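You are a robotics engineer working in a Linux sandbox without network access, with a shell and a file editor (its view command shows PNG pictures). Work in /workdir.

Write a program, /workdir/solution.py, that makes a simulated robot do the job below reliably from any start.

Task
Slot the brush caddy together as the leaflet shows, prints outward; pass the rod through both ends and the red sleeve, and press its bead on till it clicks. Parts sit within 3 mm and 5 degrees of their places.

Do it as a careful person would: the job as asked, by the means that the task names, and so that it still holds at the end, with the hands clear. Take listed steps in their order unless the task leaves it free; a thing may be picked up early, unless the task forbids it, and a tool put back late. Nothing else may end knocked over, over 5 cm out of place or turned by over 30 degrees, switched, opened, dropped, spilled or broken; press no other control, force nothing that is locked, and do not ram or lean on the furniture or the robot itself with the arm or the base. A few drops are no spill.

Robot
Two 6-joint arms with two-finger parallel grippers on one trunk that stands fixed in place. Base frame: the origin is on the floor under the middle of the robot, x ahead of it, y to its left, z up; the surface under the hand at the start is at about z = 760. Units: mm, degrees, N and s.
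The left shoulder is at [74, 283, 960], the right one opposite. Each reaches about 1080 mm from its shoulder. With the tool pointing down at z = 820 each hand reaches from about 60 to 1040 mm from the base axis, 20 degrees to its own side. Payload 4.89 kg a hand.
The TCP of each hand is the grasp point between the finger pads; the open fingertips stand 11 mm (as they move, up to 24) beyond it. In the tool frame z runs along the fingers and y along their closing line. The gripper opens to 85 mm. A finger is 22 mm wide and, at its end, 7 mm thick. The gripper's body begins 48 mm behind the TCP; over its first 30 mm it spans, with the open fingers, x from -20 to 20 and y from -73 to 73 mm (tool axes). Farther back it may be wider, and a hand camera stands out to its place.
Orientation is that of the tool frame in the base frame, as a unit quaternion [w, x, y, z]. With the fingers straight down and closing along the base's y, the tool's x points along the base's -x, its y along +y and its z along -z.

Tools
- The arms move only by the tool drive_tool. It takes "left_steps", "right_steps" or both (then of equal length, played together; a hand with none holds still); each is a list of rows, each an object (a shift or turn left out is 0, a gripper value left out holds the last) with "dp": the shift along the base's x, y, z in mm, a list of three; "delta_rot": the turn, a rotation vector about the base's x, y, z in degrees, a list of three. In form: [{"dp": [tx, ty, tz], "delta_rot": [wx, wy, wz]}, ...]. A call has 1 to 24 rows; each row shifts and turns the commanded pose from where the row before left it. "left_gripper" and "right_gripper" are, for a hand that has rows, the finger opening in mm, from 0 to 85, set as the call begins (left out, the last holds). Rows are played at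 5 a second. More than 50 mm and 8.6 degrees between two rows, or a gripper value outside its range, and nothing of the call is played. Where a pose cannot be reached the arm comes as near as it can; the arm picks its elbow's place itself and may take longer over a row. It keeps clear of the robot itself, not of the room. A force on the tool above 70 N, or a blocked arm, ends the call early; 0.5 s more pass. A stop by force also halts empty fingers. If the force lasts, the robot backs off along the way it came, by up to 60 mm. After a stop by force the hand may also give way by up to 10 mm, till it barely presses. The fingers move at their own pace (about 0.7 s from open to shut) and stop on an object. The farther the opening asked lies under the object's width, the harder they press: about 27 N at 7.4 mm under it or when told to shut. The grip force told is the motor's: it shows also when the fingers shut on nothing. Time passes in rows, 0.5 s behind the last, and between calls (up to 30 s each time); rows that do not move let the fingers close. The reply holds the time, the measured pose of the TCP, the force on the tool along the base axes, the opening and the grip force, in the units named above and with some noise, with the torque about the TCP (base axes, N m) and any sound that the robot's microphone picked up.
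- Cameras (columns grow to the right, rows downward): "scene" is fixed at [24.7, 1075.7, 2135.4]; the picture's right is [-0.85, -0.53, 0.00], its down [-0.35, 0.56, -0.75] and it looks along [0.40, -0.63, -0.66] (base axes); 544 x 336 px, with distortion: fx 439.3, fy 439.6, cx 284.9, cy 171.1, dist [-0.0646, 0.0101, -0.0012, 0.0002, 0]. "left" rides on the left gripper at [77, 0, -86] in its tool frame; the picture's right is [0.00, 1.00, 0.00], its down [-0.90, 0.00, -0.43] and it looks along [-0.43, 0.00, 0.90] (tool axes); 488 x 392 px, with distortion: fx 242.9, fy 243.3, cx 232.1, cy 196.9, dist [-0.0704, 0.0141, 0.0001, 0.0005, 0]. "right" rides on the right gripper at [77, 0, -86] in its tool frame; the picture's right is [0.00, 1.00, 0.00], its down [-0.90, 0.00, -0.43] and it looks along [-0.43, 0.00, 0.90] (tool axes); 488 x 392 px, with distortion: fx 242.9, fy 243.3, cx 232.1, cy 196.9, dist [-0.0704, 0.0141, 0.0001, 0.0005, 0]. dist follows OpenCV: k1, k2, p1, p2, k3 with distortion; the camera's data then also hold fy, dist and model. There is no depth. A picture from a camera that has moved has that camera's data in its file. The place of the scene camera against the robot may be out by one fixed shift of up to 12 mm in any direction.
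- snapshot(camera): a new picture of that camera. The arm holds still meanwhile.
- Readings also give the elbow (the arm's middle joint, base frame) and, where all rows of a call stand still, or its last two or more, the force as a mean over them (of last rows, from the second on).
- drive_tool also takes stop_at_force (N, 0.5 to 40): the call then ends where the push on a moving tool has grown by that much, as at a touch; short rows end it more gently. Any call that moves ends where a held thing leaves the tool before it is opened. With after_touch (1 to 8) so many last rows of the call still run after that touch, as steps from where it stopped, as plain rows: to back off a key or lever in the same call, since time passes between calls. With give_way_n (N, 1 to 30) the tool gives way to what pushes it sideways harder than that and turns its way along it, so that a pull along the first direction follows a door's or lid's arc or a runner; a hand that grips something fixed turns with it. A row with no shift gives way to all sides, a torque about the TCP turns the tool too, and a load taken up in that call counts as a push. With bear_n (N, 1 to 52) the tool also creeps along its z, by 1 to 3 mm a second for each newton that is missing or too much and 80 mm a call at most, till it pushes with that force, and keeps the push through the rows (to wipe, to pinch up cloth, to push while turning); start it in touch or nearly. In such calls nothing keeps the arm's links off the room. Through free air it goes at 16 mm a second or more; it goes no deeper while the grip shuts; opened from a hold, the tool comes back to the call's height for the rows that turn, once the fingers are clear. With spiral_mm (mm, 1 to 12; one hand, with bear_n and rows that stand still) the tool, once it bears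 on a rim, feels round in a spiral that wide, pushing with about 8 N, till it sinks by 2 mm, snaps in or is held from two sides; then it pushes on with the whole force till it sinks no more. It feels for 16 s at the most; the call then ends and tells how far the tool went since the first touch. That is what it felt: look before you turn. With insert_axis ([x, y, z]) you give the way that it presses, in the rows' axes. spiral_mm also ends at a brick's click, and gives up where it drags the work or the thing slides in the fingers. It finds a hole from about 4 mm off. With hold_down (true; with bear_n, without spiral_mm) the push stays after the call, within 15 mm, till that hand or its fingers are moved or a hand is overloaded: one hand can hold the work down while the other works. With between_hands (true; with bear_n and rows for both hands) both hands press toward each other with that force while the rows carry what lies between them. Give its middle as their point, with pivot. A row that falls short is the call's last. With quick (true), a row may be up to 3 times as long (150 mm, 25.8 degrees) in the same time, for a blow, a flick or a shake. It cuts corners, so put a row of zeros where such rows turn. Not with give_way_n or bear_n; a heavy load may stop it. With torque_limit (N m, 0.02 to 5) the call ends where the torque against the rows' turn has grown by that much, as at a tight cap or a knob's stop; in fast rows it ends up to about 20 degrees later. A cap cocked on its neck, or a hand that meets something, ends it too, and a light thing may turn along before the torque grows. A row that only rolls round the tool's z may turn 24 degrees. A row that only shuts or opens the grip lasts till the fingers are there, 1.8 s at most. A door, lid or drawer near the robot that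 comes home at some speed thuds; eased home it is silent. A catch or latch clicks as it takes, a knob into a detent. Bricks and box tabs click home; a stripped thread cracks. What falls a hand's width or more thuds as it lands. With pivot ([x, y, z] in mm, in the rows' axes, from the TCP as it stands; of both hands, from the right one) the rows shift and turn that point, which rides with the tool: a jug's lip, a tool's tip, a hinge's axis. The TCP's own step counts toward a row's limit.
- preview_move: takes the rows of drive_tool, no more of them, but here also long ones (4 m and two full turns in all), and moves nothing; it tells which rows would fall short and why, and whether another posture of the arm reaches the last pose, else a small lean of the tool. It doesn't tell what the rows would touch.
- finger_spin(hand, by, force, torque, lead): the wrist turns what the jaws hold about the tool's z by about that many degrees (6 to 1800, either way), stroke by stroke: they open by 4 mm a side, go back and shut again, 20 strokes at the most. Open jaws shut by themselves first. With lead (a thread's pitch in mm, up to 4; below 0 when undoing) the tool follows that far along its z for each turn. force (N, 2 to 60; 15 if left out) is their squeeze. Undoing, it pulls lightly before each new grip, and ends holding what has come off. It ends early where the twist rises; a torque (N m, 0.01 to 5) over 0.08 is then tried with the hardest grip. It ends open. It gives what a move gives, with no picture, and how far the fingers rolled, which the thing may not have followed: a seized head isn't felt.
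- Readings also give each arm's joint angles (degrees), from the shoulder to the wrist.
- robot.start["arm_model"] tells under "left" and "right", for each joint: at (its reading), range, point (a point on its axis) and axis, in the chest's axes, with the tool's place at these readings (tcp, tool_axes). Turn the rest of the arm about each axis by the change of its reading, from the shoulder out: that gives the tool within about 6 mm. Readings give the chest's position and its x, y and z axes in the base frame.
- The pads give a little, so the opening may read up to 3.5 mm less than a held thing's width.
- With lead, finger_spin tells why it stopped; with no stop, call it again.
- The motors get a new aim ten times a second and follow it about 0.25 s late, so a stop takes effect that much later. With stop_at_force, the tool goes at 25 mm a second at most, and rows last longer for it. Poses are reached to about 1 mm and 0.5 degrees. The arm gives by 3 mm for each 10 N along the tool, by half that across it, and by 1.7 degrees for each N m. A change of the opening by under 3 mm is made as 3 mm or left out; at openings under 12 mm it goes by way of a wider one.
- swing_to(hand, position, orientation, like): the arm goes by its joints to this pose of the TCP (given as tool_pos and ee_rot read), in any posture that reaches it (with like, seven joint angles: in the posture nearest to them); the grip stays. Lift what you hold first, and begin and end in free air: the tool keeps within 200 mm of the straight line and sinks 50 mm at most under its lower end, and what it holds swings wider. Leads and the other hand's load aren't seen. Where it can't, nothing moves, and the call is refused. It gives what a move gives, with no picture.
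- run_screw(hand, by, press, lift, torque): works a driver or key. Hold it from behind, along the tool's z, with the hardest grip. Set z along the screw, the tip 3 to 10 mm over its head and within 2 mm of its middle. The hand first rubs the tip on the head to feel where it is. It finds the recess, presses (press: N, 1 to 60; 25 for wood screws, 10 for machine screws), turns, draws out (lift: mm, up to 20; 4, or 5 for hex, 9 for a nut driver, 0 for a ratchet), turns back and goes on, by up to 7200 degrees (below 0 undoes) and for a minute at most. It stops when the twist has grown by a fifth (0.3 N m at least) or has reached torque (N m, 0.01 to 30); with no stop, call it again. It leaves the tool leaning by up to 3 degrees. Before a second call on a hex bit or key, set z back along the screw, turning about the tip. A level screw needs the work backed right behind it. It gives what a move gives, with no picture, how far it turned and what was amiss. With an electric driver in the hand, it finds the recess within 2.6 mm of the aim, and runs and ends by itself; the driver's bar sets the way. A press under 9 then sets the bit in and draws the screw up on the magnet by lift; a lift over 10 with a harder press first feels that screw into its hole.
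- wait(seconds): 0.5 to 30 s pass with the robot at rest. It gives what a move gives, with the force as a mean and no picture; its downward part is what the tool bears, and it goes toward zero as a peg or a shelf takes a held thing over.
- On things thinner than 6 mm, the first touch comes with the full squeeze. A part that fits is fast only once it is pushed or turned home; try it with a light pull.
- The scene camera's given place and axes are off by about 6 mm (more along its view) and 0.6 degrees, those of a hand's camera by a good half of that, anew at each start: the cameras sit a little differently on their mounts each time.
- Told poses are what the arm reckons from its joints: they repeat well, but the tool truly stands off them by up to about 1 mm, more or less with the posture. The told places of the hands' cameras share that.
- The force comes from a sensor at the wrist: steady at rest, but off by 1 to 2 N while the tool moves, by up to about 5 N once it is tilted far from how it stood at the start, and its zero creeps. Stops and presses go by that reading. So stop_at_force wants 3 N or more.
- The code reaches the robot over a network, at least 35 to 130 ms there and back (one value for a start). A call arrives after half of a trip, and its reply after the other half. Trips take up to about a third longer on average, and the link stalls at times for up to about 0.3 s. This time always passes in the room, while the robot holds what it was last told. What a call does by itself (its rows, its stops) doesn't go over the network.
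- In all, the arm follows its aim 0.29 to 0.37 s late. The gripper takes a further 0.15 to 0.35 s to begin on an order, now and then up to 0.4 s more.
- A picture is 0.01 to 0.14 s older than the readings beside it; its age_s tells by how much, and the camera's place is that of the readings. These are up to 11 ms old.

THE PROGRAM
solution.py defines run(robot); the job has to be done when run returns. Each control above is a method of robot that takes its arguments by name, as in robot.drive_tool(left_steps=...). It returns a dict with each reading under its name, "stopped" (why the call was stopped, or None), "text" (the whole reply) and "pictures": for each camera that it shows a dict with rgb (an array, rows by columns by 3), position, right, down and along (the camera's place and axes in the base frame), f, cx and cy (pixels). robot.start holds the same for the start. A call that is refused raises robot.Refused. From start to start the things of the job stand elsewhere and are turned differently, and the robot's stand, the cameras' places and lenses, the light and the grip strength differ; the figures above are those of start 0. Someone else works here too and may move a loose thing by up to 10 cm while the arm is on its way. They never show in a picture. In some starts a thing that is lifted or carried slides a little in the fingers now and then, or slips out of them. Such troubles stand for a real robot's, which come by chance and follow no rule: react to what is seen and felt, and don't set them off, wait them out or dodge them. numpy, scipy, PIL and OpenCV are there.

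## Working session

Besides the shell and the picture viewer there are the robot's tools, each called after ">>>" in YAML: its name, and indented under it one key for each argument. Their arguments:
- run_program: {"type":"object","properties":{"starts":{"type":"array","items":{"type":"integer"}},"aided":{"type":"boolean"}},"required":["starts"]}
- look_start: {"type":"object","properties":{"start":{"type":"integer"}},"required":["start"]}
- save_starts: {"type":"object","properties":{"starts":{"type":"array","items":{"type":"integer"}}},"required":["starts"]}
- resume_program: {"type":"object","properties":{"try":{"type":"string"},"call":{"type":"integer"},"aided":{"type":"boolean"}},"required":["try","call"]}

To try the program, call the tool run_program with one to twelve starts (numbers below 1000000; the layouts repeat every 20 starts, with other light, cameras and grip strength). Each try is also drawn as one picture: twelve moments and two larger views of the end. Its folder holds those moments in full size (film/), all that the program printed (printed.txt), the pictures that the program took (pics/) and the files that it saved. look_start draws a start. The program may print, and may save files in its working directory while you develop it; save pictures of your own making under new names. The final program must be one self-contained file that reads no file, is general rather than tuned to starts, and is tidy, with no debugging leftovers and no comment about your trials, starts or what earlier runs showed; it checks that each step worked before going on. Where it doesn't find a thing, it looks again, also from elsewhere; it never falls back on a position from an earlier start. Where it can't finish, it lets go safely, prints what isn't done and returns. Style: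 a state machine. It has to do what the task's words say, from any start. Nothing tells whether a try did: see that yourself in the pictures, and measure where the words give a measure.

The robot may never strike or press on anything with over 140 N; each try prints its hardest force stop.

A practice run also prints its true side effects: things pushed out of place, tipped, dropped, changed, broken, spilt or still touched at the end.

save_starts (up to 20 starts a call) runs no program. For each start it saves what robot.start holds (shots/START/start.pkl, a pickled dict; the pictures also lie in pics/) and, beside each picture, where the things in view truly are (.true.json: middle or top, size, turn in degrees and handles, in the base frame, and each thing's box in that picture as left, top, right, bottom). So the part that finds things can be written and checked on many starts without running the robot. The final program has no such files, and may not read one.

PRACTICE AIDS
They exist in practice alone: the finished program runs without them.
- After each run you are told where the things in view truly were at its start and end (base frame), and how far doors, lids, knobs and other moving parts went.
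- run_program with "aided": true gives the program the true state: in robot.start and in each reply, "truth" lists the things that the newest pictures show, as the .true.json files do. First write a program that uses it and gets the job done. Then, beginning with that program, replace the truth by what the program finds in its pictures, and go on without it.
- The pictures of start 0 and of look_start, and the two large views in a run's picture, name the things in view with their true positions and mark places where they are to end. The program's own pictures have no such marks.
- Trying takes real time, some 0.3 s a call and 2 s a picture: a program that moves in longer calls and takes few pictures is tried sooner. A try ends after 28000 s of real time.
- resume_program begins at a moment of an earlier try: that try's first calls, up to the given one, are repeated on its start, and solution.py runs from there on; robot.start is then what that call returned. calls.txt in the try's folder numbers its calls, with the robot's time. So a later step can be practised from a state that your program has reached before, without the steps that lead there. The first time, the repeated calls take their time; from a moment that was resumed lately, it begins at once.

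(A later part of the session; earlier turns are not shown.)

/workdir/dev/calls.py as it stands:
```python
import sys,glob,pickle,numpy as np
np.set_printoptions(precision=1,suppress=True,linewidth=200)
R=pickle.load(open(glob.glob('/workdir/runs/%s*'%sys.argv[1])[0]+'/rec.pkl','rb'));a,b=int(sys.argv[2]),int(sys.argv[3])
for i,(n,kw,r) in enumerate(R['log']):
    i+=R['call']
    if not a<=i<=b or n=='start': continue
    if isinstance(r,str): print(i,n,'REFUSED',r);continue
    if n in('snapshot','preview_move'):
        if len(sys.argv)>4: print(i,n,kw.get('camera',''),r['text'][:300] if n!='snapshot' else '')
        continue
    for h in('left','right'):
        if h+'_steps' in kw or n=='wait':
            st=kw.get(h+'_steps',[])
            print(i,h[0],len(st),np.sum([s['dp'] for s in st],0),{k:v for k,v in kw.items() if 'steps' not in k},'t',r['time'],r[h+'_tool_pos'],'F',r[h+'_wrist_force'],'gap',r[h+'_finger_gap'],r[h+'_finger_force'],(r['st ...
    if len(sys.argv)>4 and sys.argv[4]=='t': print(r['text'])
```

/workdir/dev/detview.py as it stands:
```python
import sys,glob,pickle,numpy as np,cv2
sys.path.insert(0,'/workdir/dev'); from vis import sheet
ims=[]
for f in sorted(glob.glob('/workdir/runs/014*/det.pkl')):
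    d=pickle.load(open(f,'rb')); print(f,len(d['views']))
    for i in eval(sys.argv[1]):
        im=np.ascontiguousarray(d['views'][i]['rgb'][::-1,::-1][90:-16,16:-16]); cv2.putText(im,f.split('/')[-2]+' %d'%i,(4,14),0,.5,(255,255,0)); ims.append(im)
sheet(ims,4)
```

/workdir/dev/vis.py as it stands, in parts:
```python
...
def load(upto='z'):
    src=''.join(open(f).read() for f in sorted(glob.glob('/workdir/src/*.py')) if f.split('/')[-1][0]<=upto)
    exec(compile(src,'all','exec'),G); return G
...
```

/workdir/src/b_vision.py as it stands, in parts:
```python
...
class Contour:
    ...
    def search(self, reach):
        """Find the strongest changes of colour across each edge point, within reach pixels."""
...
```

View /workdir/runs/013_start5/film.png

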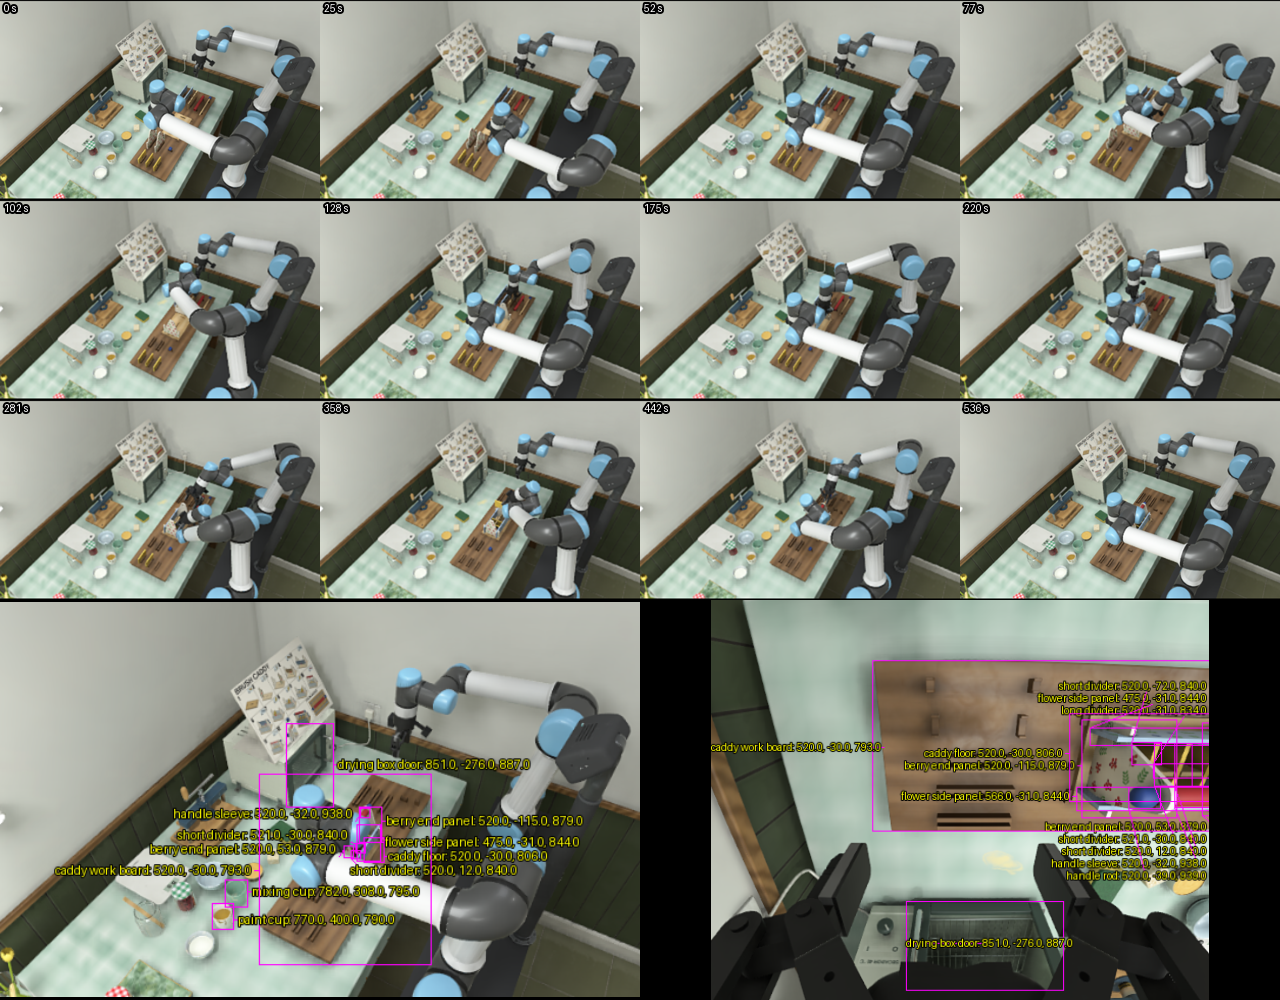

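```bash
cd /workdir; python dev/detview.py '[0,5,10,15]'; cat runs/013_start5/printed.txt | head -120
```

```text
/workdir/runs/014_start1/det.pkl 17
/workdir/runs/014_start12/det.pkl 17
/workdir/runs/014_start16/det.pkl 17
/workdir/runs/014_start3/det.pkl 17
/workdir/runs/014_start5/det.pkl 17
/workdir/runs/014_start8/det.pkl 17
[survey] #0 t=0 cpu=1
[calibrate] #3 t=3 cpu=1
   M1 #41 node d[-2.9 -0.5  1.3] r[-0. -0. -0.] 
      node d[-2.2 -0.3 -3.9] r[ 0.1  0.  -0.2] 
      node d[-0.3 -3.2 -0.4] r[ 0.1 -0.2 -0. ]  | floor 0.90/7642
   M2 #41 node d[ 0.1 -0.4  0.1] r[-0.1 -0.  -0. ] 
      node d[-0.  -0.2 -0.1] r[-0.  0.  0.] 
      end d[0.3 0.6 0.2] r[ 0.1  0.1 -0.3] 0.62/560 0.61/503 0.71/508
      end d[0.2 0.7 0.3] r[ 0.3 -0.  -0.4] 0.62/249 0.67/21 0.42/381
      long d[-0.5 -0.3  0.1] r[-0.  -0.1  0.1] 0.70/310 0.64/494 0.75/115
      side d[-0.3  0.1  0.3] r[ 0.  -0.1  0.2] 0.68/410 0.77/84 0.78/207
      side d[-0.5 -0.1 -0.3] r[ 0.6  0.2 -0.2] 0.91/175 0.83/32 0.84/196
      short d[ 1.3 -0.2  0.3] r[-0.5 -0.   0.6] 0.78/63 0.43/57 0.00/0
      short d[ 0.6  1.  -0.3] r[ 1.1  0.2 -1. ] 0.49/103 0.48/200 0.00/0
      short d[ 0.4 -0.2 -0.3] r[ 0.1 -0.3  0.2] 0.81/39 0.53/96 0.00/0
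      sleeve d[0.2 0.6 0.4] r[ 0.1 -0.1  3.6] 0.74/216 0.72/203 0.87/125
      rod d[ 0.  -0.5  0. ] r[0.1 0.  5.5] 0.96/228 0.83/171 0.91/110
      bead d[ 0.1 -0.2  0.6] r[-0.3  0.1  0. ] 0.79/83 0.77/94 0.75/30 | floor 0.89/7643
[choose] #41 t=47 cpu=4
[pick] #41 t=47 cpu=4
   M3 #45 end d[-0.4  0.5 -0.1] r[ 0.  -0.1 -0.2] 0.97/300 | floor 0.94/226
[carry] #50 t=63 cpu=5
[line_up] #53 t=68 cpu=5
   M4 #57 end d[-0.1 -1.2  0. ] r[ 0.1 -0.2  0. ] 0.84/324 0.72/767 | floor 0.90/1701
[insert] #58 t=73 cpu=5
left end left 1.5280989183997917 [-1.1  0.3  3.8]
[check] #61 t=79 cpu=5
   M5 #63 end d[-0.3  0.5 -0.7] r[ 0.3  0.1 -0.2] 0.90/453 0.76/805 | floor 0.88/1799
left end [ 0.3 -0.7  0.5] [-0.3 -0.2  0.1]
[choose] #63 t=79 cpu=5
[pick] #63 t=79 cpu=5
   M6 #69 end d[-0.   0.5 -0.1] r[-0.3 -0.2  0.6] 0.98/512 | floor 0.81/402
[carry] #74 t=96 cpu=6
[line_up] #77 t=103 cpu=7
   M7 #81 end d[ 0.4 -1.7 -0.1] r[-0.1 -0.1  0.2] 0.85/323 0.85/531 | floor 0.90/803
   M8 #84 end d[-0.1 -0.1  0. ] r[-0.  0. -0.] 0.86/323 0.84/535 | floor 0.90/799
[insert] #85 t=109 cpu=7
right end left 1.9261156106234694 [-1.   0.   3.8]
[check] #88 t=115 cpu=7
   M9 #90 end d[-0.3  0.8  0.9] r[-0.2 -0.2  0.2] 0.87/276 0.79/540 | floor 0.88/1050
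right end [-0.3 -0.9  0.8] [-0.2 -0.2 -0.2]
[choose] #90 t=115 cpu=8
[pick] #90 t=115 cpu=8
   M10 #96 long d[-0.9  0.8  0.5] r[-0.5  0.1 -0.4] 0.94/799 | floor 0.97/105
[carry] #101 t=132 cpu=8
[line_up] #104 t=139 cpu=9
   M11 #109 long d[-0.2 -0.4  0. ] r[-0.1 -0.1 -0. ] 0.82/347 0.65/355 | floor 0.78/933
   M12 #112 long d[0.  0.3 0.1] r[-0.1  0.  -0. ] 0.82/347 0.66/355 | floor 0.77/935
[insert] #113 t=147 cpu=10
long divider left 1.1504057868288555 [0.  1.6 2.5]
[check] #116 t=152 cpu=10
   M13 #118 long d[-0.3  0.2 -0. ] r[-0.2  0.1 -0.1] 0.89/692 0.69/382 | floor 0.75/951
long divider [-0.  -0.3  0.2] [-0.1 -0.2  0.1]
[choose] #118 t=152 cpu=10
[pick] #118 t=152 cpu=10
   M14 #124 side d[ 0.2  0.5 -0.7] r[0.4 0.1 0.7] 0.98/591 | floor 0.94/78
[carry] #129 t=169 cpu=11
[line_up] #132 t=176 cpu=12
   M15 #136 side d[-0.3 -0.9  0.1] r[ 0.  -0.1 -0.7] 0.98/358 0.91/687 | floor 0.81/994
[insert] #137 t=181 cpu=13
near side left 1.1661460832580133 [-0.6  1.   0.5]
[check] #141 t=192 cpu=13
   M16 #143 side d[ 0.4  0.4 -0.4] r[-0.1 -0.1  0.1] 0.94/568 0.90/611 | floor 0.81/932
near side [ 0.4 -0.4  0.4] [-0.1  0.1 -0.1]
[choose] #143 t=192 cpu=13
[pick] #143 t=192 cpu=13
   M17 #150 side d[ 0.1  0.9 -0.1] r[-0.5 -0.3 -0.8] 0.93/927 | floor 0.00/0
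[carry] #155 t=214 cpu=14
[line_up] #159 t=224 cpu=15
   M18 #163 side d[ 0.4 -0.9  0.4] r[-0.5 -0.1  0.7] 0.97/367 0.91/630 | floor 0.78/1075
   M19 #166 side d[-0.2 -0.1  0. ] r[ 0.  -0.   0.1] 0.97/367 0.93/636 | floor 0.78/1040
[insert] #167 t=230 cpu=16
far side left 0.9158125899726883 [-0.5  1.   2.4]
[check] #171 t=241 cpu=16
   M20 #173 side d[0.  0.1 0.8] r[-0.4 -0.1 -0.1] 0.94/569 0.92/403 | floor 0.74/896
far side [0.8 0.  0.1] [-0.1 -0.4 -0.1]
[choose] #173 t=241 cpu=17
[pick] #173 t=241 cpu=17
   M21 #179 short d[-0.8  0.4 -0.5] r[ 0.6 -0.  -0.5] 0.90/292 | floor 0.66/132
[carry] #184 t=259 cpu=17
[line_up] #188 t=268 cpu=18
   M22 #193 short d[-0.4 -0.8 -0.2] r[-0.1 -0.1  0.2] 0.91/227 0.92/195 | floor 0.67/1205
[insert] #194 t=275 cpu=19
left short divider left 0.138141809974627 [2.9 0.  0.5]
[check] #198 t=286 cpu=19
   M23 #200 short d[ 0.4  0.2 -0.4] r[ 0.4 -0.2  0.1] 0.88/122 0.84/179 | floor 0.66/1198
left short divider [0.4 0.4 0.2] [ 0.4 -0.1 -0.2]
[choose] #200 t=286 cpu=19
[pick] #200 t=286 cpu=19
   M24 #206 short d[-0.2  1.2  0.2] r[-0.8 -0.2  0.2] 0.93/428 | floor 0.00/0
[carry] #211 t=305 cpu=20
[line_up] #214 t=312 cpu=22
   M25 #218 short d[-0.1 -2.8 -0.3] r[-0.  -0.   1.3] 0.82/149 0.93/215 | floor 0.81/539
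   M26 #221 short d[ 0.1  0.1 -0. ] r[0. 0. 0.] 0.82/146 0.90/201 | floor 0.81/510
[insert] #222 t=320 cpu=23
middle short divider left 1.0257310515906966 [-0.1  0.2  3.7]
[check] #226 t=331 cpu=23
   M27 #228 short d[ 0.7  0.3 -0.5] r[ 0.3 -0.1  0.2] 0.86/190 0.93/144 | floor 0.78/485
middle short divider [0.7 0.5 0.3] [ 0.3 -0.2 -0.1]
[choose] #228 t=331 cpu=23
[pick] #228 t=331 cpu=23
   M28 #234 short d[-0.8  0.7  0. ] r[ 0.   0.3 -0.2] 0.90/291 | floor 0.70/170
[carry] #239 t=351 cpu=25
[line_up] #243 t=360 cpu=26
   M29 #247 short d[ 0.6 -0.3  0.1] r[-0.1 -0.5  0.1] 0.89/259 0.85/115 | floor 0.75/1128
[insert] #248 t=366 cpu=27
right short divider left -0.33873682142780126 [2.9 0.  0.9]
[check] #252 t=376 cpu=27
   M30 #254 short d[-1.6  0.9 -1.2] r[1.2 0.1 1. ] 0.91/117 0.92/45 | floor 0.70/1121
right short divider [-1.6  1.2  0.9] [ 1.2 -1.   0.1]
[choose] #254 t=376 cpu=28
[take_sleeve] #254 t=376 cpu=28
   M31 #260 sleeve d[-0.3  0.4 -1.1] r[-0.1  0.1  0. ] 0.79/475 | floor 0.00/0
[hold_sleeve] #265 t=397 cpu=29
   M32 #271 sleeve d[ 0.3 -0.4 -0.1] r[-0.2  0.2 -0. ] 0.74/380 0.90/265 | floor 0.75/620
left -0.0899452557140421
   M33 #275 sleeve d[ 0.  -0.3 -0. ] r[ 0.1 -0.  -0. ] 0.87/150 0.89/247 | floor 0.80/923
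(np.float64(0.2846163907192884), np.float64(0.3874116277501923))
[take_rod] #276 t=413 cpu=31
   M34 #280 rod d[-0.1  0.8  0.3] r[-0.1  0.1  0. ] 0.89/497 | floor 0.89/187
```

View /tmp/a.png

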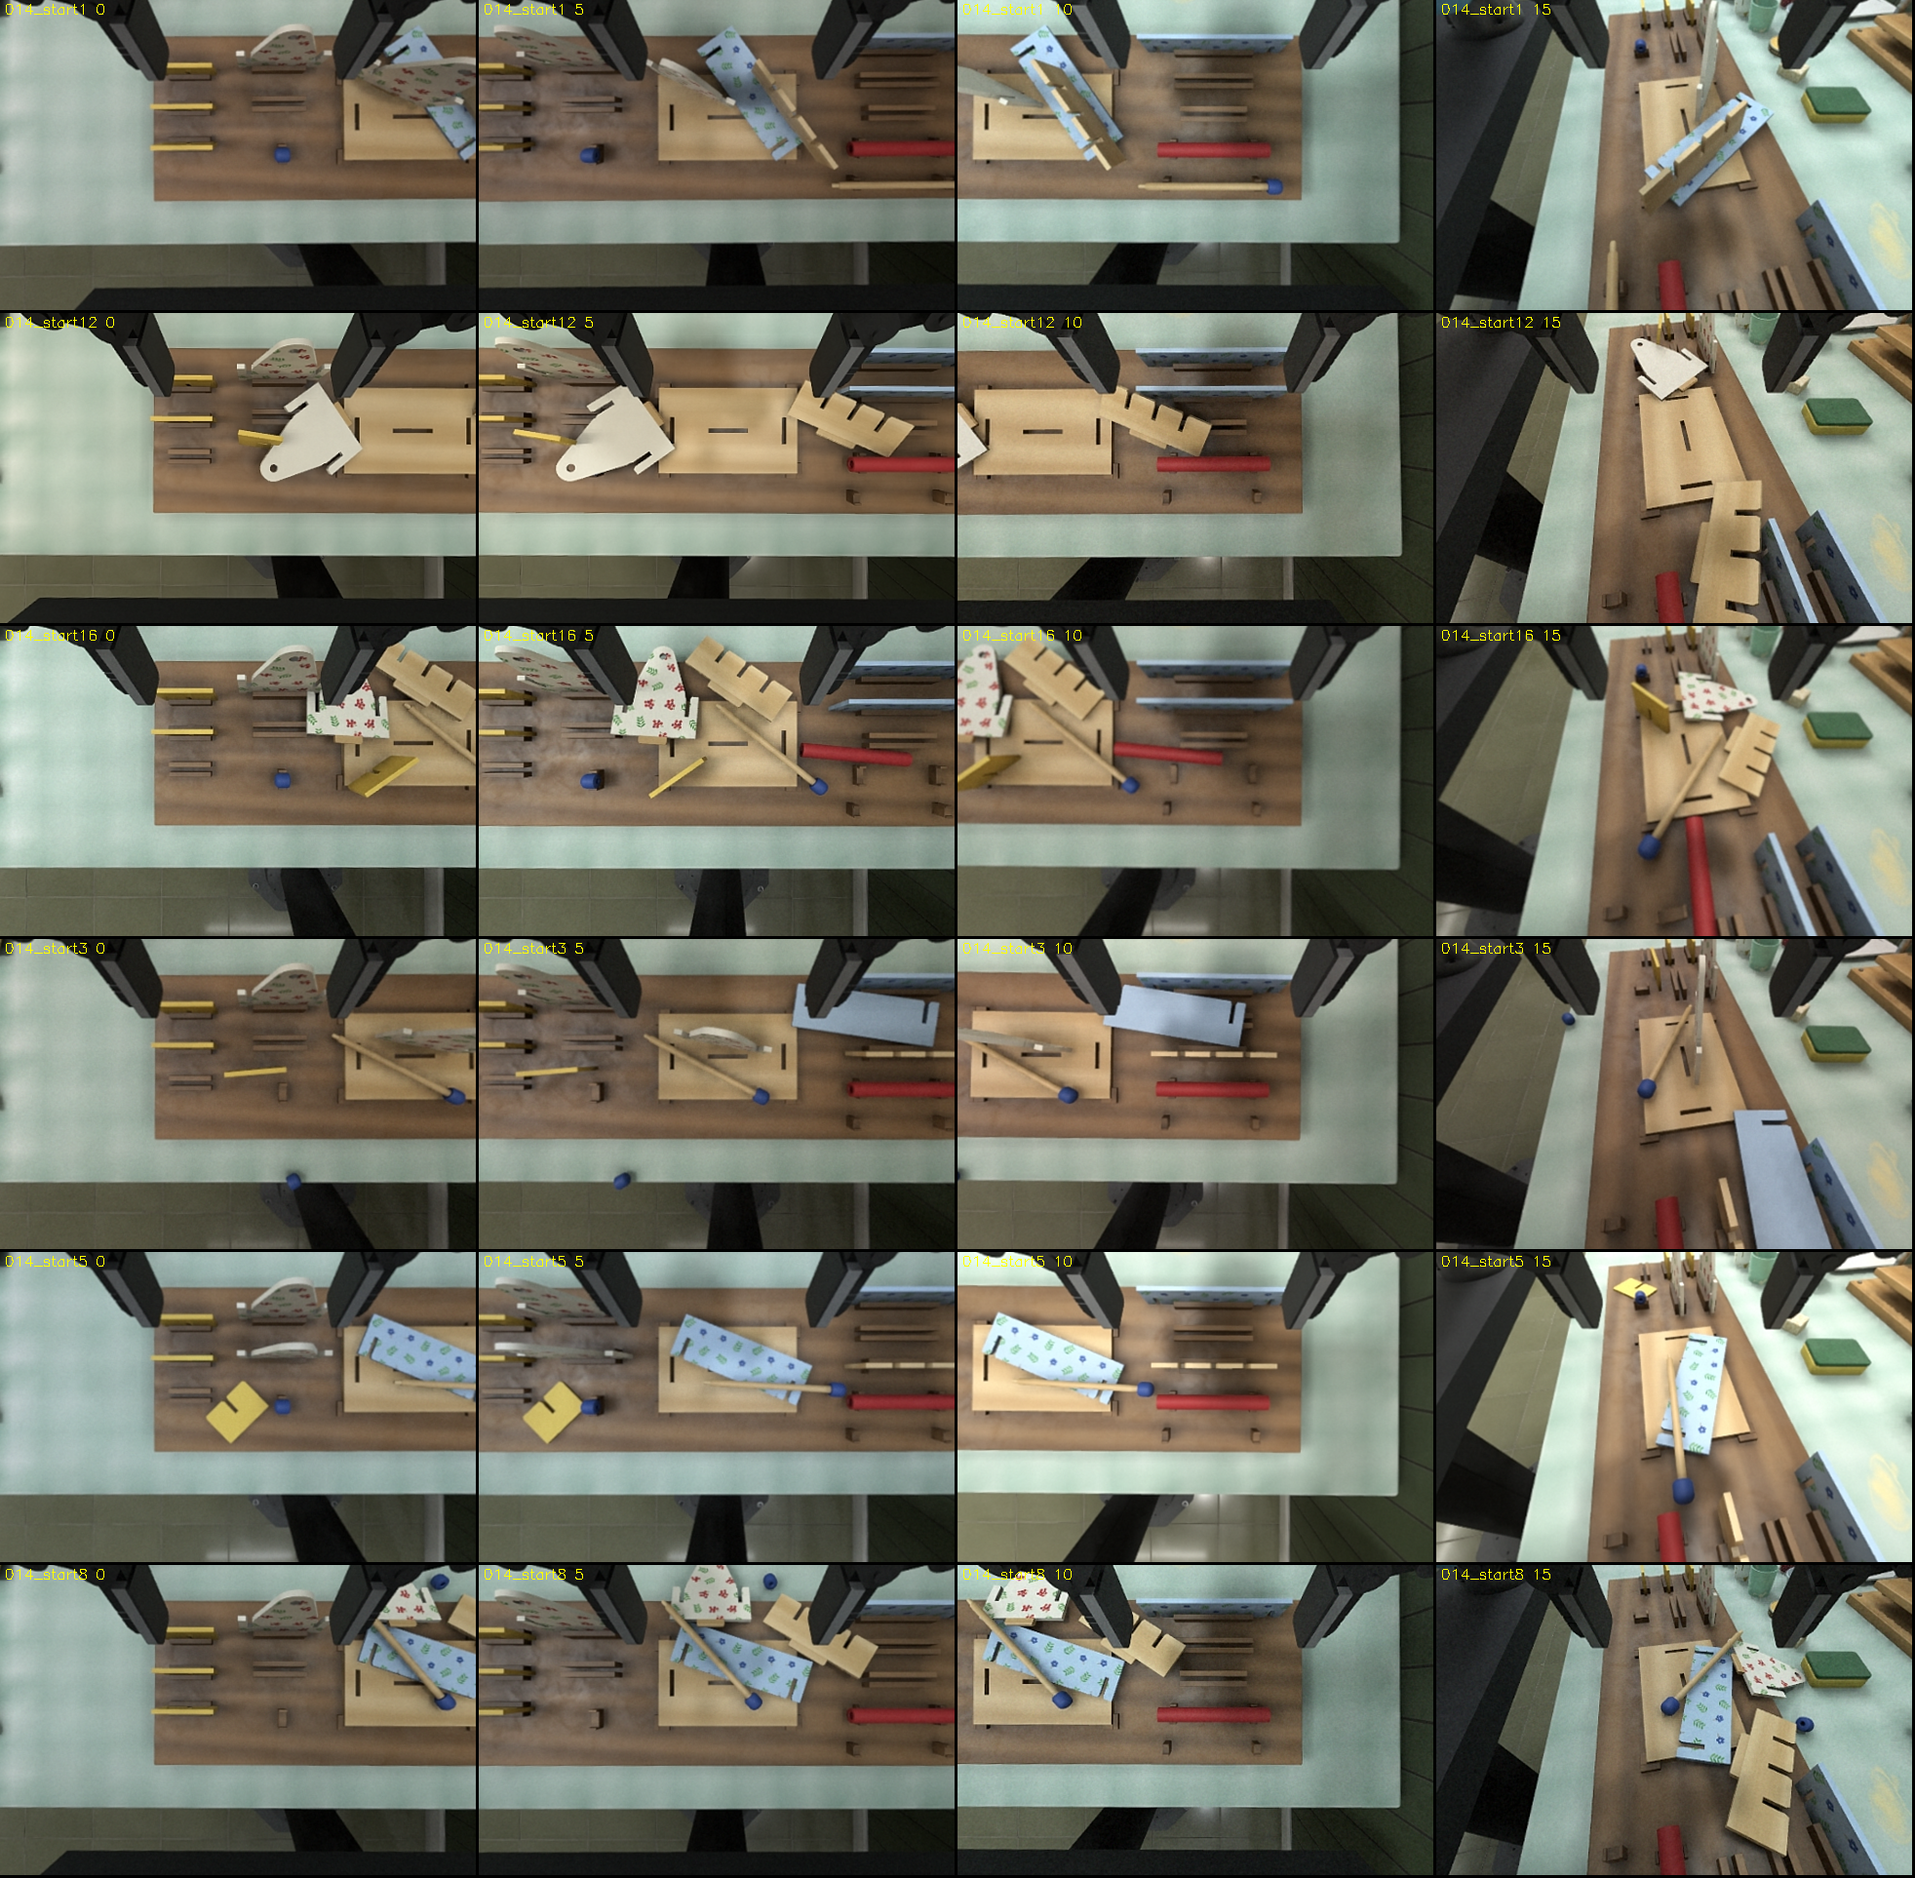

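```bash
cd /workdir; sed -n 120,200p runs/013_start5/printed.txt; python dev/calls.py 013_start5 276 345; cat runs/013_start5/calls.txt | tail -3
```

```text
   M34 #280 rod d[-0.1  0.8  0.3] r[-0.1  0.1  0. ] 0.89/497 | floor 0.89/187
[start_rod] #285 t=427 cpu=32
   M35 #289 rod d[-0.4 -0.6  0.1] r[-0.1  0.2  0. ] 0.75/306 0.00/0
      sleeve d[-0.   0.5 -0. ] r[-0.3 -0.  -0. ] 0.00/0 0.92/146 | floor 0.87/549
   M36 #292 rod d[-0.   0.1  0.1] r[ 0. -0. -0.] 0.74/306 0.00/0
      sleeve d[ 0.  0. -0.] r[-0.  0. -0.] 0.94/1 0.93/145 | floor 0.87/537
left 0.5060289994524741 [-0.4 -0.1 -0.3]
left -0.09386487080508664 [-0.5 -0.5 -0.1]
[push_rod] #297 t=444 cpu=33
   M37 #302 rod d[-0.1  1.  -0.9] r[ 0.3 -0.3  0. ] 0.55/1 0.94/281
      sleeve d[ 0.  -0.3 -0. ] r[ 0.2 -0.   0. ] 0.91/146 0.91/169 | floor 0.84/752
left -0.4039865449403495 [-0.2  0.5 -0.3]
left 0.20648809458288186 [-0.6  0.6 -0.2]
   M38 #312 rod d[-0.1  0.1 -2.4] r[-0.1 -0.   0. ] 0.83/59 0.00/0
      sleeve d[-0.1  2.6 -0.9] r[-0.5 -0.1 -0. ] 0.85/297 0.00/0 | floor 0.74/425
[take_bead] #312 t=467 cpu=34
   M39 #317 bead d[-0.1  0.   0.3] r[ 0.2  0.1 -0. ] 0.90/104 | floor 0.78/165
[offer_bead] #323 t=483 cpu=35
   M40 #330 bead d[-0.3  2.4 -0.7] r[-0.3 -0.1  0. ] 0.91/84 0.86/37
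      rod d[-0.1  0.2  0. ] r[-0.1  0.   0. ] 0.72/45 0.89/75 | floor 0.80/892
   M41 #333 bead d[-0.   0.1  0.1] r[ 0.7 -0.   0. ] 0.91/83 0.86/23
      rod d[ 0.1  0.  -0.2] r[-0.1 -0.  -0. ] 0.35/23 0.88/75 | floor 0.82/896
[press_bead] #339 t=503 cpu=37
left -0.43006939356147683
0 69.4 [-0.1  0.3  0.3] -155.2
1 68.2 [-0.1  0.8  0.6] -155.3
2 67.7 [-0.3  2.7  0.6] -155.6
3 67.5 [0.1 5.3 0.7] -155.4
4 67.1 [-0.4  6.8  0.9] -155.7
5 67.3 [-0.4  7.6  0.9] -155.5
6 67.0 [-0.4 10.6  0.8] -156.2
7 67.0 [-0.5 11.9  0.8] -156.1
8 65.8 [-0.2 14.3  0.2] -156.1
9 65.3 [-0.1 14.7  0.2] -156.1
10 65.3 [-0.2 14.9  0.1] -155.8
   #352 heard: snap
11 64.4 [-0.6 15.8  1.6] -155.3
END #364 t=536 cpu=37
276 l 1 [ 0.2  0.1 -0.2] {} t 413.4 [519.9, 3.8, 949.0] F [1.1, -1.2, 1.2] gap 22.1 25.8 
277 r 1 [0. 0. 0.] {'right_gripper': 30} t 415.1 [444.1, -83.5, 1025.5] F [-0.6, 1.5, -0.4] gap 30.5 0.0 
279 r 15 [ -24.1 -231.1 -139.2] {} t 419.0 [420.4, -314.1, 886.7] F [-0.5, 0.5, 0.3] gap 30.5 0.1 
281 r 1 [-0.1  0.1 -1.1] {} t 420.2 [420.2, -314.3, 884.9] F [-0.1, 0.5, -0.3] gap 30.5 0.1 
282 r 10 [  0.   0. -50.] {'stop_at_force': 6} t 422.9 [420.6, -314.6, 835.4] F [-0.6, 0.2, 0.3] gap 30.5 0.0 
283 r 1 [0. 0. 0.] {'right_gripper': 0} t 424.4 [420.7, -314.7, 835.4] F [-0.4, 0.2, 0.3] gap 9.5 25.7 
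284 r 1 [0. 0. 0.] {} t 425.4 [420.7, -314.7, 835.4] F [-0.7, -0.2, 0.5] gap 9.5 26.5 
285 r 3 [ 0.  0. 30.] {} t 426.7 [420.4, -314.3, 865.0] F [-1.0, 0.4, -0.5] gap 9.5 25.8 
287 r 7 [100.5  30.9  83.8] {} t 429.0 [520.7, -283.2, 949.1] F [-1.1, 0.6, -0.2] gap 9.5 26.1 
290 r 3 [ 0.3 24.8 -0.7] {} t 430.9 [520.5, -258.8, 947.8] F [-0.4, -0.2, 0.0] gap 9.5 26.1 
293 r 1 [0.2 0.1 0.1] {} t 432.4 [521.3, -258.6, 948.6] F [-0.5, -0.4, 0.1] gap 9.5 25.4 
294 r 20 [ 0. 30.  0.] {'stop_at_force': 4} t 437.2 [521.0, -228.9, 948.4] F [-0.4, -0.1, -0.3] gap 9.5 25.4 
295 r 18 [ 0. 70.  0.] {'stop_at_force': 4} t 441.5 [521.2, -158.3, 948.5] F [-0.5, -0.5, -0.1] gap 9.5 25.6 
296 r 1 [0. 0. 0.] {'right_gripper': 30} t 443.1 [521.1, -158.4, 948.5] F [-0.4, -0.4, -0.3] gap 30.5 0.2 
297 r 2 [ 0.  0. 50.] {} t 444.2 [520.8, -158.5, 998.6] F [-0.4, 0.1, -0.4] gap 30.5 0.0 
298 r 1 [0. 0. 0.] {'right_gripper': 85} t 445.7 [520.9, -158.5, 998.6] F [-0.4, 0.1, -0.5] gap 85.1 0.0 
300 r 15 [-55.8 -20.2  45.7] {} t 449.6 [465.2, -179.0, 1044.4] F [-0.3, 1.3, -0.6] gap 85.1 0.1 
303 r 1 [0. 0. 0.] {'right_gripper': 0} t 452.3 [465.3, -179.0, 1044.3] F [-0.4, 1.4, -0.5] gap 0.0 21.4 
305 r 15 [ 55.5 -72.8 -98.1] {} t 456.4 [521.2, -251.4, 946.2] F [-0.8, 0.8, 0.1] gap 0.0 21.3 
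306 r 20 [-0.1 76.4  0. ] {'stop_at_force': 4} t 461.1 [520.8, -174.7, 946.3] F [-0.2, 0.5, -0.3] gap 0.0 18.5 
307 r 11 [ 0. 22.  0.] {'stop_at_force': 4} t 464.1 [521.2, -153.3, 946.2] F [-0.6, 0.6, -0.2] gap 0.0 15.8 
308 l 1 [0. 0. 0.] {'left_gripper': 40} t 465.4 [520.0, 3.8, 948.9] F [0.8, -0.8, 1.0] gap 40.0 0.0 
309 l 2 [ 0.  0. 50.] {} t 466.5 [520.0, 4.1, 998.8] F [1.4, -1.2, 0.9] gap 40.0 0.0 
310 r 1 [  0. -15.   0.] {} t 467.4 [520.6, -167.9, 946.2] F [-0.3, 0.4, -0.2] gap 0.0 20.6 
314 r 14 [ -19.9 -162.5  125.4] {} t 471.8 [500.9, -331.0, 1071.5] F [-0.7, 0.8, -0.2] gap 0.0 21.0 
316 l 10 [ -54.6  170.8 -105.7] {} t 475.0 [465.0, 174.9, 892.9] F [0.4, 0.0, 0.7] gap 40.0 0.0 
318 l 1 [ 0.4 -0.4  0.1] {} t 476.3 [465.8, 174.1, 893.0] F [-0.1, -0.2, 0.5] gap 40.0 0.1 
319 l 10 [  0.   0. -50.] {'stop_at_force': 6} t 479.0 [465.9, 173.8, 843.2] F [-0.5, -0.3, 0.5] gap 40.0 0.1 
320 l 1 [0. 0. 0.] {'left_gripper': 0} t 480.5 [465.9, 173.6, 845.7] F [-2.1, -0.1, 7.0] gap 22.1 25.5 
321 l 1 [0. 0. 0.] {} t 481.4 [465.9, 173.6, 845.7] F [-2.0, 0.1, 7.3] gap 22.1 25.6 
323 l 3 [ 0.  0. 30.] {} t 482.8 [465.7, 173.8, 873.4] F [-0.4, 0.1, 0.3] gap 22.1 25.9 
325 l 7 [ 54.7 -78.1  85. ] {} t 485.3 [520.8, 96.4, 958.4] F [-0.3, 0.1, 0.2] gap 22.1 25.9 
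326 r 1 [0. 0. 0.] {'right_gripper': 85} t 487.2 [500.9, -331.0, 1071.5] F [-0.3, 0.7, -0.4] gap 85.1 0.1 
328 r 15 [-94.7 372.1 -55. ] {} t 491.2 [405.7, 41.6, 1016.2] F [-0.5, 1.9, -0.1] gap 85.1 0.1 
331 l 2 [ -0.5 -13.1   1.7] {} t 493.1 [520.1, 83.6, 960.1] F [-0.3, 0.1, 0.3] gap 22.1 25.8 
334 l 1 [-0.2 -0.3 -0.2] {} t 494.7 [520.5, 83.3, 960.0] F [0.0, 0.5, 0.4] gap 22.1 25.9 
336 r 1 [0. 0. 0.] {'right_gripper': 0} t 496.7 [405.7, 41.5, 1016.3] F [-0.6, 1.8, 0.0] gap 0.0 19.9 
338 r 19 [ 114.7 -201.7  -69.1] {} t 501.6 [520.9, -160.4, 947.3] F [-0.6, 0.3, 0.4] gap 0.0 19.7 
339 r 3 [0.  5.5 0. ] {'stop_at_force': 3} t 503.0 [520.6, -155.2, 947.3] F [-0.3, 0.3, 0.0] gap 0.0 19.8 
340 l 14 [  0. -13.   0.] {'stop_at_force': 3} t 506.5 [519.9, 69.4, 959.8] F [0.1, 0.2, 0.2] gap 22.1 25.9 
341 l 1 [ 0.  -0.8  0. ] {} t 507.4 [520.0, 69.4, 959.8] F [-0.1, 0.3, 0.3] gap 22.1 25.5 
341 r 1 [0. 0. 0.] {} t 507.4 [520.6, -155.2, 947.3] F [-0.4, 0.5, 0.0] gap 0.0 19.4 
342 l 1 [ 0.  -0.8  0. ] {} t 508.4 [519.5, 68.2, 959.7] F [-0.1, 0.8, 0.6] gap 22.1 25.7 
342 r 1 [0. 0. 0.] {} t 508.4 [520.6, -155.3, 947.3] F [-0.2, -0.5, -0.2] gap 0.0 16.3 
343 l 1 [ 0.  -0.8  0. ] {} t 509.3 [520.0, 67.7, 959.7] F [-0.3, 2.7, 0.6] gap 22.1 26.0 
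343 r 1 [0. 0. 0.] {} t 509.3 [520.6, -155.6, 947.3] F [-0.3, -1.5, -0.4] gap 0.0 15.8 
344 l 1 [ 0.  -0.8  0. ] {} t 510.2 [520.0, 67.5, 959.8] F [0.1, 5.3, 0.7] gap 22.1 26.0 
344 r 1 [0.  0.4 0. ] {} t 510.2 [521.0, -155.4, 947.3] F [-0.8, -4.2, -0.4] gap 0.0 15.9 
345 l 1 [ 0.  -0.8  0. ] {} t 511.1 [520.2, 67.1, 959.8] F [-0.4, 6.8, 0.9] gap 22.1 26.0 
345 r 1 [0.  0.4 0. ] {} t 511.1 [521.0, -155.7, 947.3] F [-0.7, -5.6, -0.1] gap 0.0 16.2 
362 531.9 s snapshot
363 532.1 s preview_move
364 535.5 s drive_tool
```

```bash
cd /workdir; grep -h " left " runs/013*/printed.txt | awk '{n=$1" "$2; for(i=1;i<=NF;i++) if($i=="left" && i>1) {printf "%s:%.1f ", substr($1,1,1) substr($2,1,2), $(i+1)}} END{print ""}' | fold -w 200; grep -n "push_rod" -A8 runs/013_start3/printed.txt | head -20; python dev/calls.py 013_start3 296 315; python - <<'E'
import pickle
R=pickle.load(open('runs/013_start3/rec.pkl','rb'))['log']
for n,kw,r in R:
    if n=='snapshot': print(r.keys()); print(r['text'][:600]); break
for n,kw,r in R:
    if n=='preview_move': print(r); break
R=pickle.load(open('runs/013_start17/rec.pkl','rb'))['log']
print([r for n,kw,r in R if n=='preview_move'][-1])
E
```

```text
len:2.0 ren:1.9 ldi:0.9 nsi:0.8 fsi:1.0 lsh:0.2 msh:0.9 rsh:0.2 len:1.4 ren:2.2 ldi:2.2 nsi:1.7 fsi:1.1 lsh:0.3 msh:0.6 rsh:-0.1 len:1.3 ren:1.7 ldi:1.4 nsi:7.5 nsi:1.1 fsi:1.2 lsh:0.1 msh:0.7 rsh:0.1
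 len:1.5 Sin:0.0 len:1.8 ren:2.2 ldi:1.0 nsi:1.5 fsi:0.9 lsh:0.1 msh:0.8 rsh:1.6 len:2.1 ren:1.8 ldi:0.7 nsi:1.4 fsi:1.4 lsh:-0.5 msh:0.9 rsh:0.1 len:1.5 ren:1.7 ldi:1.0 nsi:1.3 fsi:1.6 lsh:-0.3 msh:0
.7 rsh:0.1 len:1.5 ren:1.9 ldi:1.2 nsi:1.2 fsi:0.9 lsh:0.1 msh:1.0 rsh:-0.3 len:1.7 ren:2.1 ldi:0.9 nsi:1.4 fsi:1.1 lsh:0.1 msh:1.1 rsh:-0.1 len:1.4 ren:1.9 ldi:0.7 nsi:1.4 fsi:0.9 lsh:-0.4 msh:1.0 rs
h:-0.0 len:1.5 ren:1.7 ldi:0.9 nsi:1.5 fsi:0.9 lsh:-0.2 msh:0.8 rsh:0.2 len:1.6 ren:2.2 ldi:0.9 nsi:1.2 fsi:2.7 lsh:0.1 msh:0.6 rsh:0.2 
129:[push_rod] #300 t=436 cpu=34
130-   M38 #305 rod d[-0.6  1.3 -0.4] r[ 0.5  0.3 -0. ] 0.00/0 0.93/282
131-      sleeve d[ 0.1  0.1 -0. ] r[-0.  0. -0.] 0.89/142 0.88/146 | floor 0.85/475
132-left 62.71111308584295 [ 0.7  0.  -0.3]
133-left 0.4997564744631056 [ 0.6 -1.  -0.3]
134-   M39 #315 rod d[ 0.  -0.1 -0. ] r[ 0.4 -0.  -0. ] 0.14/45 0.00/0
135-      sleeve d[1.5 0.7 0.7] r[ 0.5  0.8 -0. ] 0.44/317 0.00/0 | floor 0.72/197
136-[take_bead] #315 t=457 cpu=36
137-   M40 #320 bead d[-0.3  0.4 -0.1] r[0.2 0.1 0. ] 0.89/105 | floor 0.59/166
296 r 1 [ 0.3 -0.1 -0.1] {} t 425.0 [571.5, -206.9, 949.0] F [0.9, -0.6, -0.8] gap 9.5 24.1 
297 r 21 [ 0. 30.  0.] {'stop_at_force': 4} t 429.8 [571.2, -177.5, 949.2] F [0.2, -0.4, -0.6] gap 9.5 23.8 
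298 r 18 [ 0.  70.  -0.1] {'stop_at_force': 4} t 434.1 [571.1, -107.6, 949.3] F [0.6, -0.7, -0.3] gap 9.5 23.6 
299 r 1 [0. 0. 0.] {'right_gripper': 30} t 435.4 [571.1, -107.6, 949.3] F [0.8, -0.7, -0.2] gap 30.4 0.0 
300 r 2 [ 0.  0. 50.] {} t 436.4 [571.0, -107.8, 999.3] F [0.5, -0.2, -1.3] gap 30.4 0.1 
301 r 1 [0. 0. 0.] {'right_gripper': 85} t 438.1 [571.1, -107.8, 999.2] F [0.7, -0.1, -1.2] gap 85.2 0.0 
303 r 15 [-63.2 -24.8  49.9] {} t 441.9 [508.4, -131.9, 1049.0] F [-0.2, -0.9, -0.7] gap 85.2 0.1 
306 r 1 [0. 0. 0.] {'right_gripper': 0} t 444.6 [508.5, -131.8, 1048.9] F [-0.3, -1.2, -0.5] gap 0.0 19.3 
308 r 15 [  62.2  -68.8 -102.1] {} t 448.6 [569.8, -200.7, 946.6] F [0.0, -0.4, 0.3] gap 0.0 19.6 
309 r 20 [-0.1 76.5 -0.1] {'stop_at_force': 4} t 450.3 [570.3, -186.9, 947.5] F [0.7, 0.0, -0.3] gap 0.0 19.9 stopped in row 6 (right hand): the force on the tool changed
310 r 12 [ 0. 22.  0.] {'stop_at_force': 4} t 453.4 [570.4, -165.4, 947.4] F [0.6, -1.0, -0.3] gap 0.0 14.7 
311 l 1 [0. 0. 0.] {'left_gripper': 40} t 454.8 [570.5, 55.6, 950.2] F [1.6, 0.3, 0.3] gap 40.0 0.0 
312 l 2 [ 0.  0. 50.] {} t 455.9 [570.6, 55.9, 1000.0] F [1.6, 0.8, -0.4] gap 40.0 0.0 
313 r 1 [  0. -15.   0.] {} t 456.7 [570.2, -180.2, 947.4] F [0.4, -0.6, -0.2] gap 0.0 19.6 
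dict_keys(['stopped', 'text', 'taken', 'pictures'])
taken
{'stopped': None, 'text': 'every row is in reach', 'every row is in reach': '', 'pictures': {}}
{'stopped': None, 'text': 'left hand would fall short: row 4 (row 4: joint 3 at its end (1 is at the shoulder); short by 24.0 mm and 7.0 degrees; another posture of the arm reaches the last pose)', 'left hand would fall short': 'row 4 (row 4: joint 3 at its end (1 is at the shoulder); short by 24.0 mm and 7.0 degrees; another posture of the arm reaches the last pose)', 'pictures': {}}
```

```bash
cd /workdir; grep -A1 -h "^\[line_up\]\|^\[hold_sleeve\|^\[start_rod\|^\[offer_bead" runs/013*/printed.txt | grep " M" | python3 -c "
import sys,re
for l in sys.stdin:
    m=re.search(r'd\[(.*?)\] r\[(.*?)\]',l); d=[float(x) for x in m[1].split()]; r=[float(x) for x in m[2].split()]
    if max(map(abs,d))>2 or max(map(abs,r))>1.5: print(l.strip()[:110])
"; grep -h "left the tool" runs/01*/printed.txt runs/01*/log.txt
```

```text
M20 #191 short d[-0.9 -2.3  0. ] r[ 0.1 -0.1  0. ] 0.88/233 0.93/116 | floor 0.66/1180
M24 #219 short d[-0.7 -2.7  0. ] r[ 0.1 -0.1  0.9] 0.78/139 0.93/216 | floor 0.80/558
M32 #275 sleeve d[-0.1  0.4 -0.2] r[ 1.8  0.  -0. ] 0.69/370 0.94/251 | floor 0.82/601
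M11 #109 long d[ 0.8 -2.4 -0.2] r[-0.2 -0.   1.7] 0.80/343 0.56/524 | floor 0.82/1108
M21 #190 short d[-2.9 -4.5  0. ] r[ 0.  -0.1 -1.7] 0.93/241 0.90/162 | floor 0.83/941
M8 #84 end d[-0.7 -4.2  0.4] r[-0.1 -0.1  0.1] 0.81/313 0.78/744 | floor 0.79/1150
M17 #147 side d[-1.1 -5.5  0.4] r[-0.4 -0.  -1. ] 0.95/376 0.60/734 | floor 0.79/945
M22 #180 side d[ 0.1 -4.7 -0.3] r[-0.1 -0.1  0.8] 0.96/373 0.88/652 | floor 0.82/1051
M26 #210 short d[-1.7 -2.8  0.2] r[-0.1 -0.   0.1] 0.88/235 0.89/117 | floor 0.67/1177
M4 #57 end d[ 0.  -5.5 -0.1] r[-0.  -0.2  0.4] 0.79/313 0.64/741 | floor 0.88/2073
M9 #87 end d[-0.4 -6.5 -0.1] r[ 0.1 -0.  -0.5] 0.83/305 0.60/741 | floor 0.89/1532
M14 #118 long d[-0.1 -5.6 -0.3] r[-0.2 -0.2 -0.3] 0.77/280 0.63/471 | floor 0.77/1118
M18 #145 side d[ 0.1 -2.2  0.5] r[ 0.1 -0.  -0.7] 0.94/276 0.91/776 | floor 0.82/1056
M26 #205 short d[-0.4 -2.5  0.1] r[-0.  -0.1  0.9] 0.85/236 0.92/117 | floor 0.75/1011
M34 #262 short d[ 1.1 -0.2  0. ] r[ 0.1 -0.   2.6] 0.89/233 0.60/58 | floor 0.78/1048
M29 #247 short d[-2.4 -1.7  0.1] r[-0.  -0.1  0.1] 0.90/268 0.82/98 | floor 0.79/1133
M25 #219 short d[ 0.4 -2.8 -0. ] r[-0.  -0.1  1.5] 0.86/139 0.88/315 | floor 0.74/611
M25 #218 short d[-0.1 -2.8 -0.3] r[-0.  -0.   1.3] 0.82/149 0.93/215 | floor 0.81/539
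M40 #330 bead d[-0.3  2.4 -0.7] r[-0.3 -0.1  0. ] 0.91/84 0.86/37
M4 #57 end d[-0.6 -2.1  0.2] r[ 0.  -0.2 -0. ] 0.82/240 0.60/798 | floor 0.82/1744
M17 #143 side d[ 0.3 -2.4  0.2] r[ 0.2  0.1 -1.6] 0.96/377 0.85/756 | floor 0.82/1055
M29 #231 short d[ 0.6 -3.6 -0.2] r[-0.  -0.   1.2] 0.73/132 0.82/309 | floor 0.67/632
M44 #343 bead d[-0.3  2.5 -1.4] r[-0.9 -0.  -0. ] 0.88/79 0.67/33
M17 #160 side d[ 1.5 -4.9 -0.5] r[0.2 0.  1.9] 0.97/375 0.55/618 | floor 0.86/771
```

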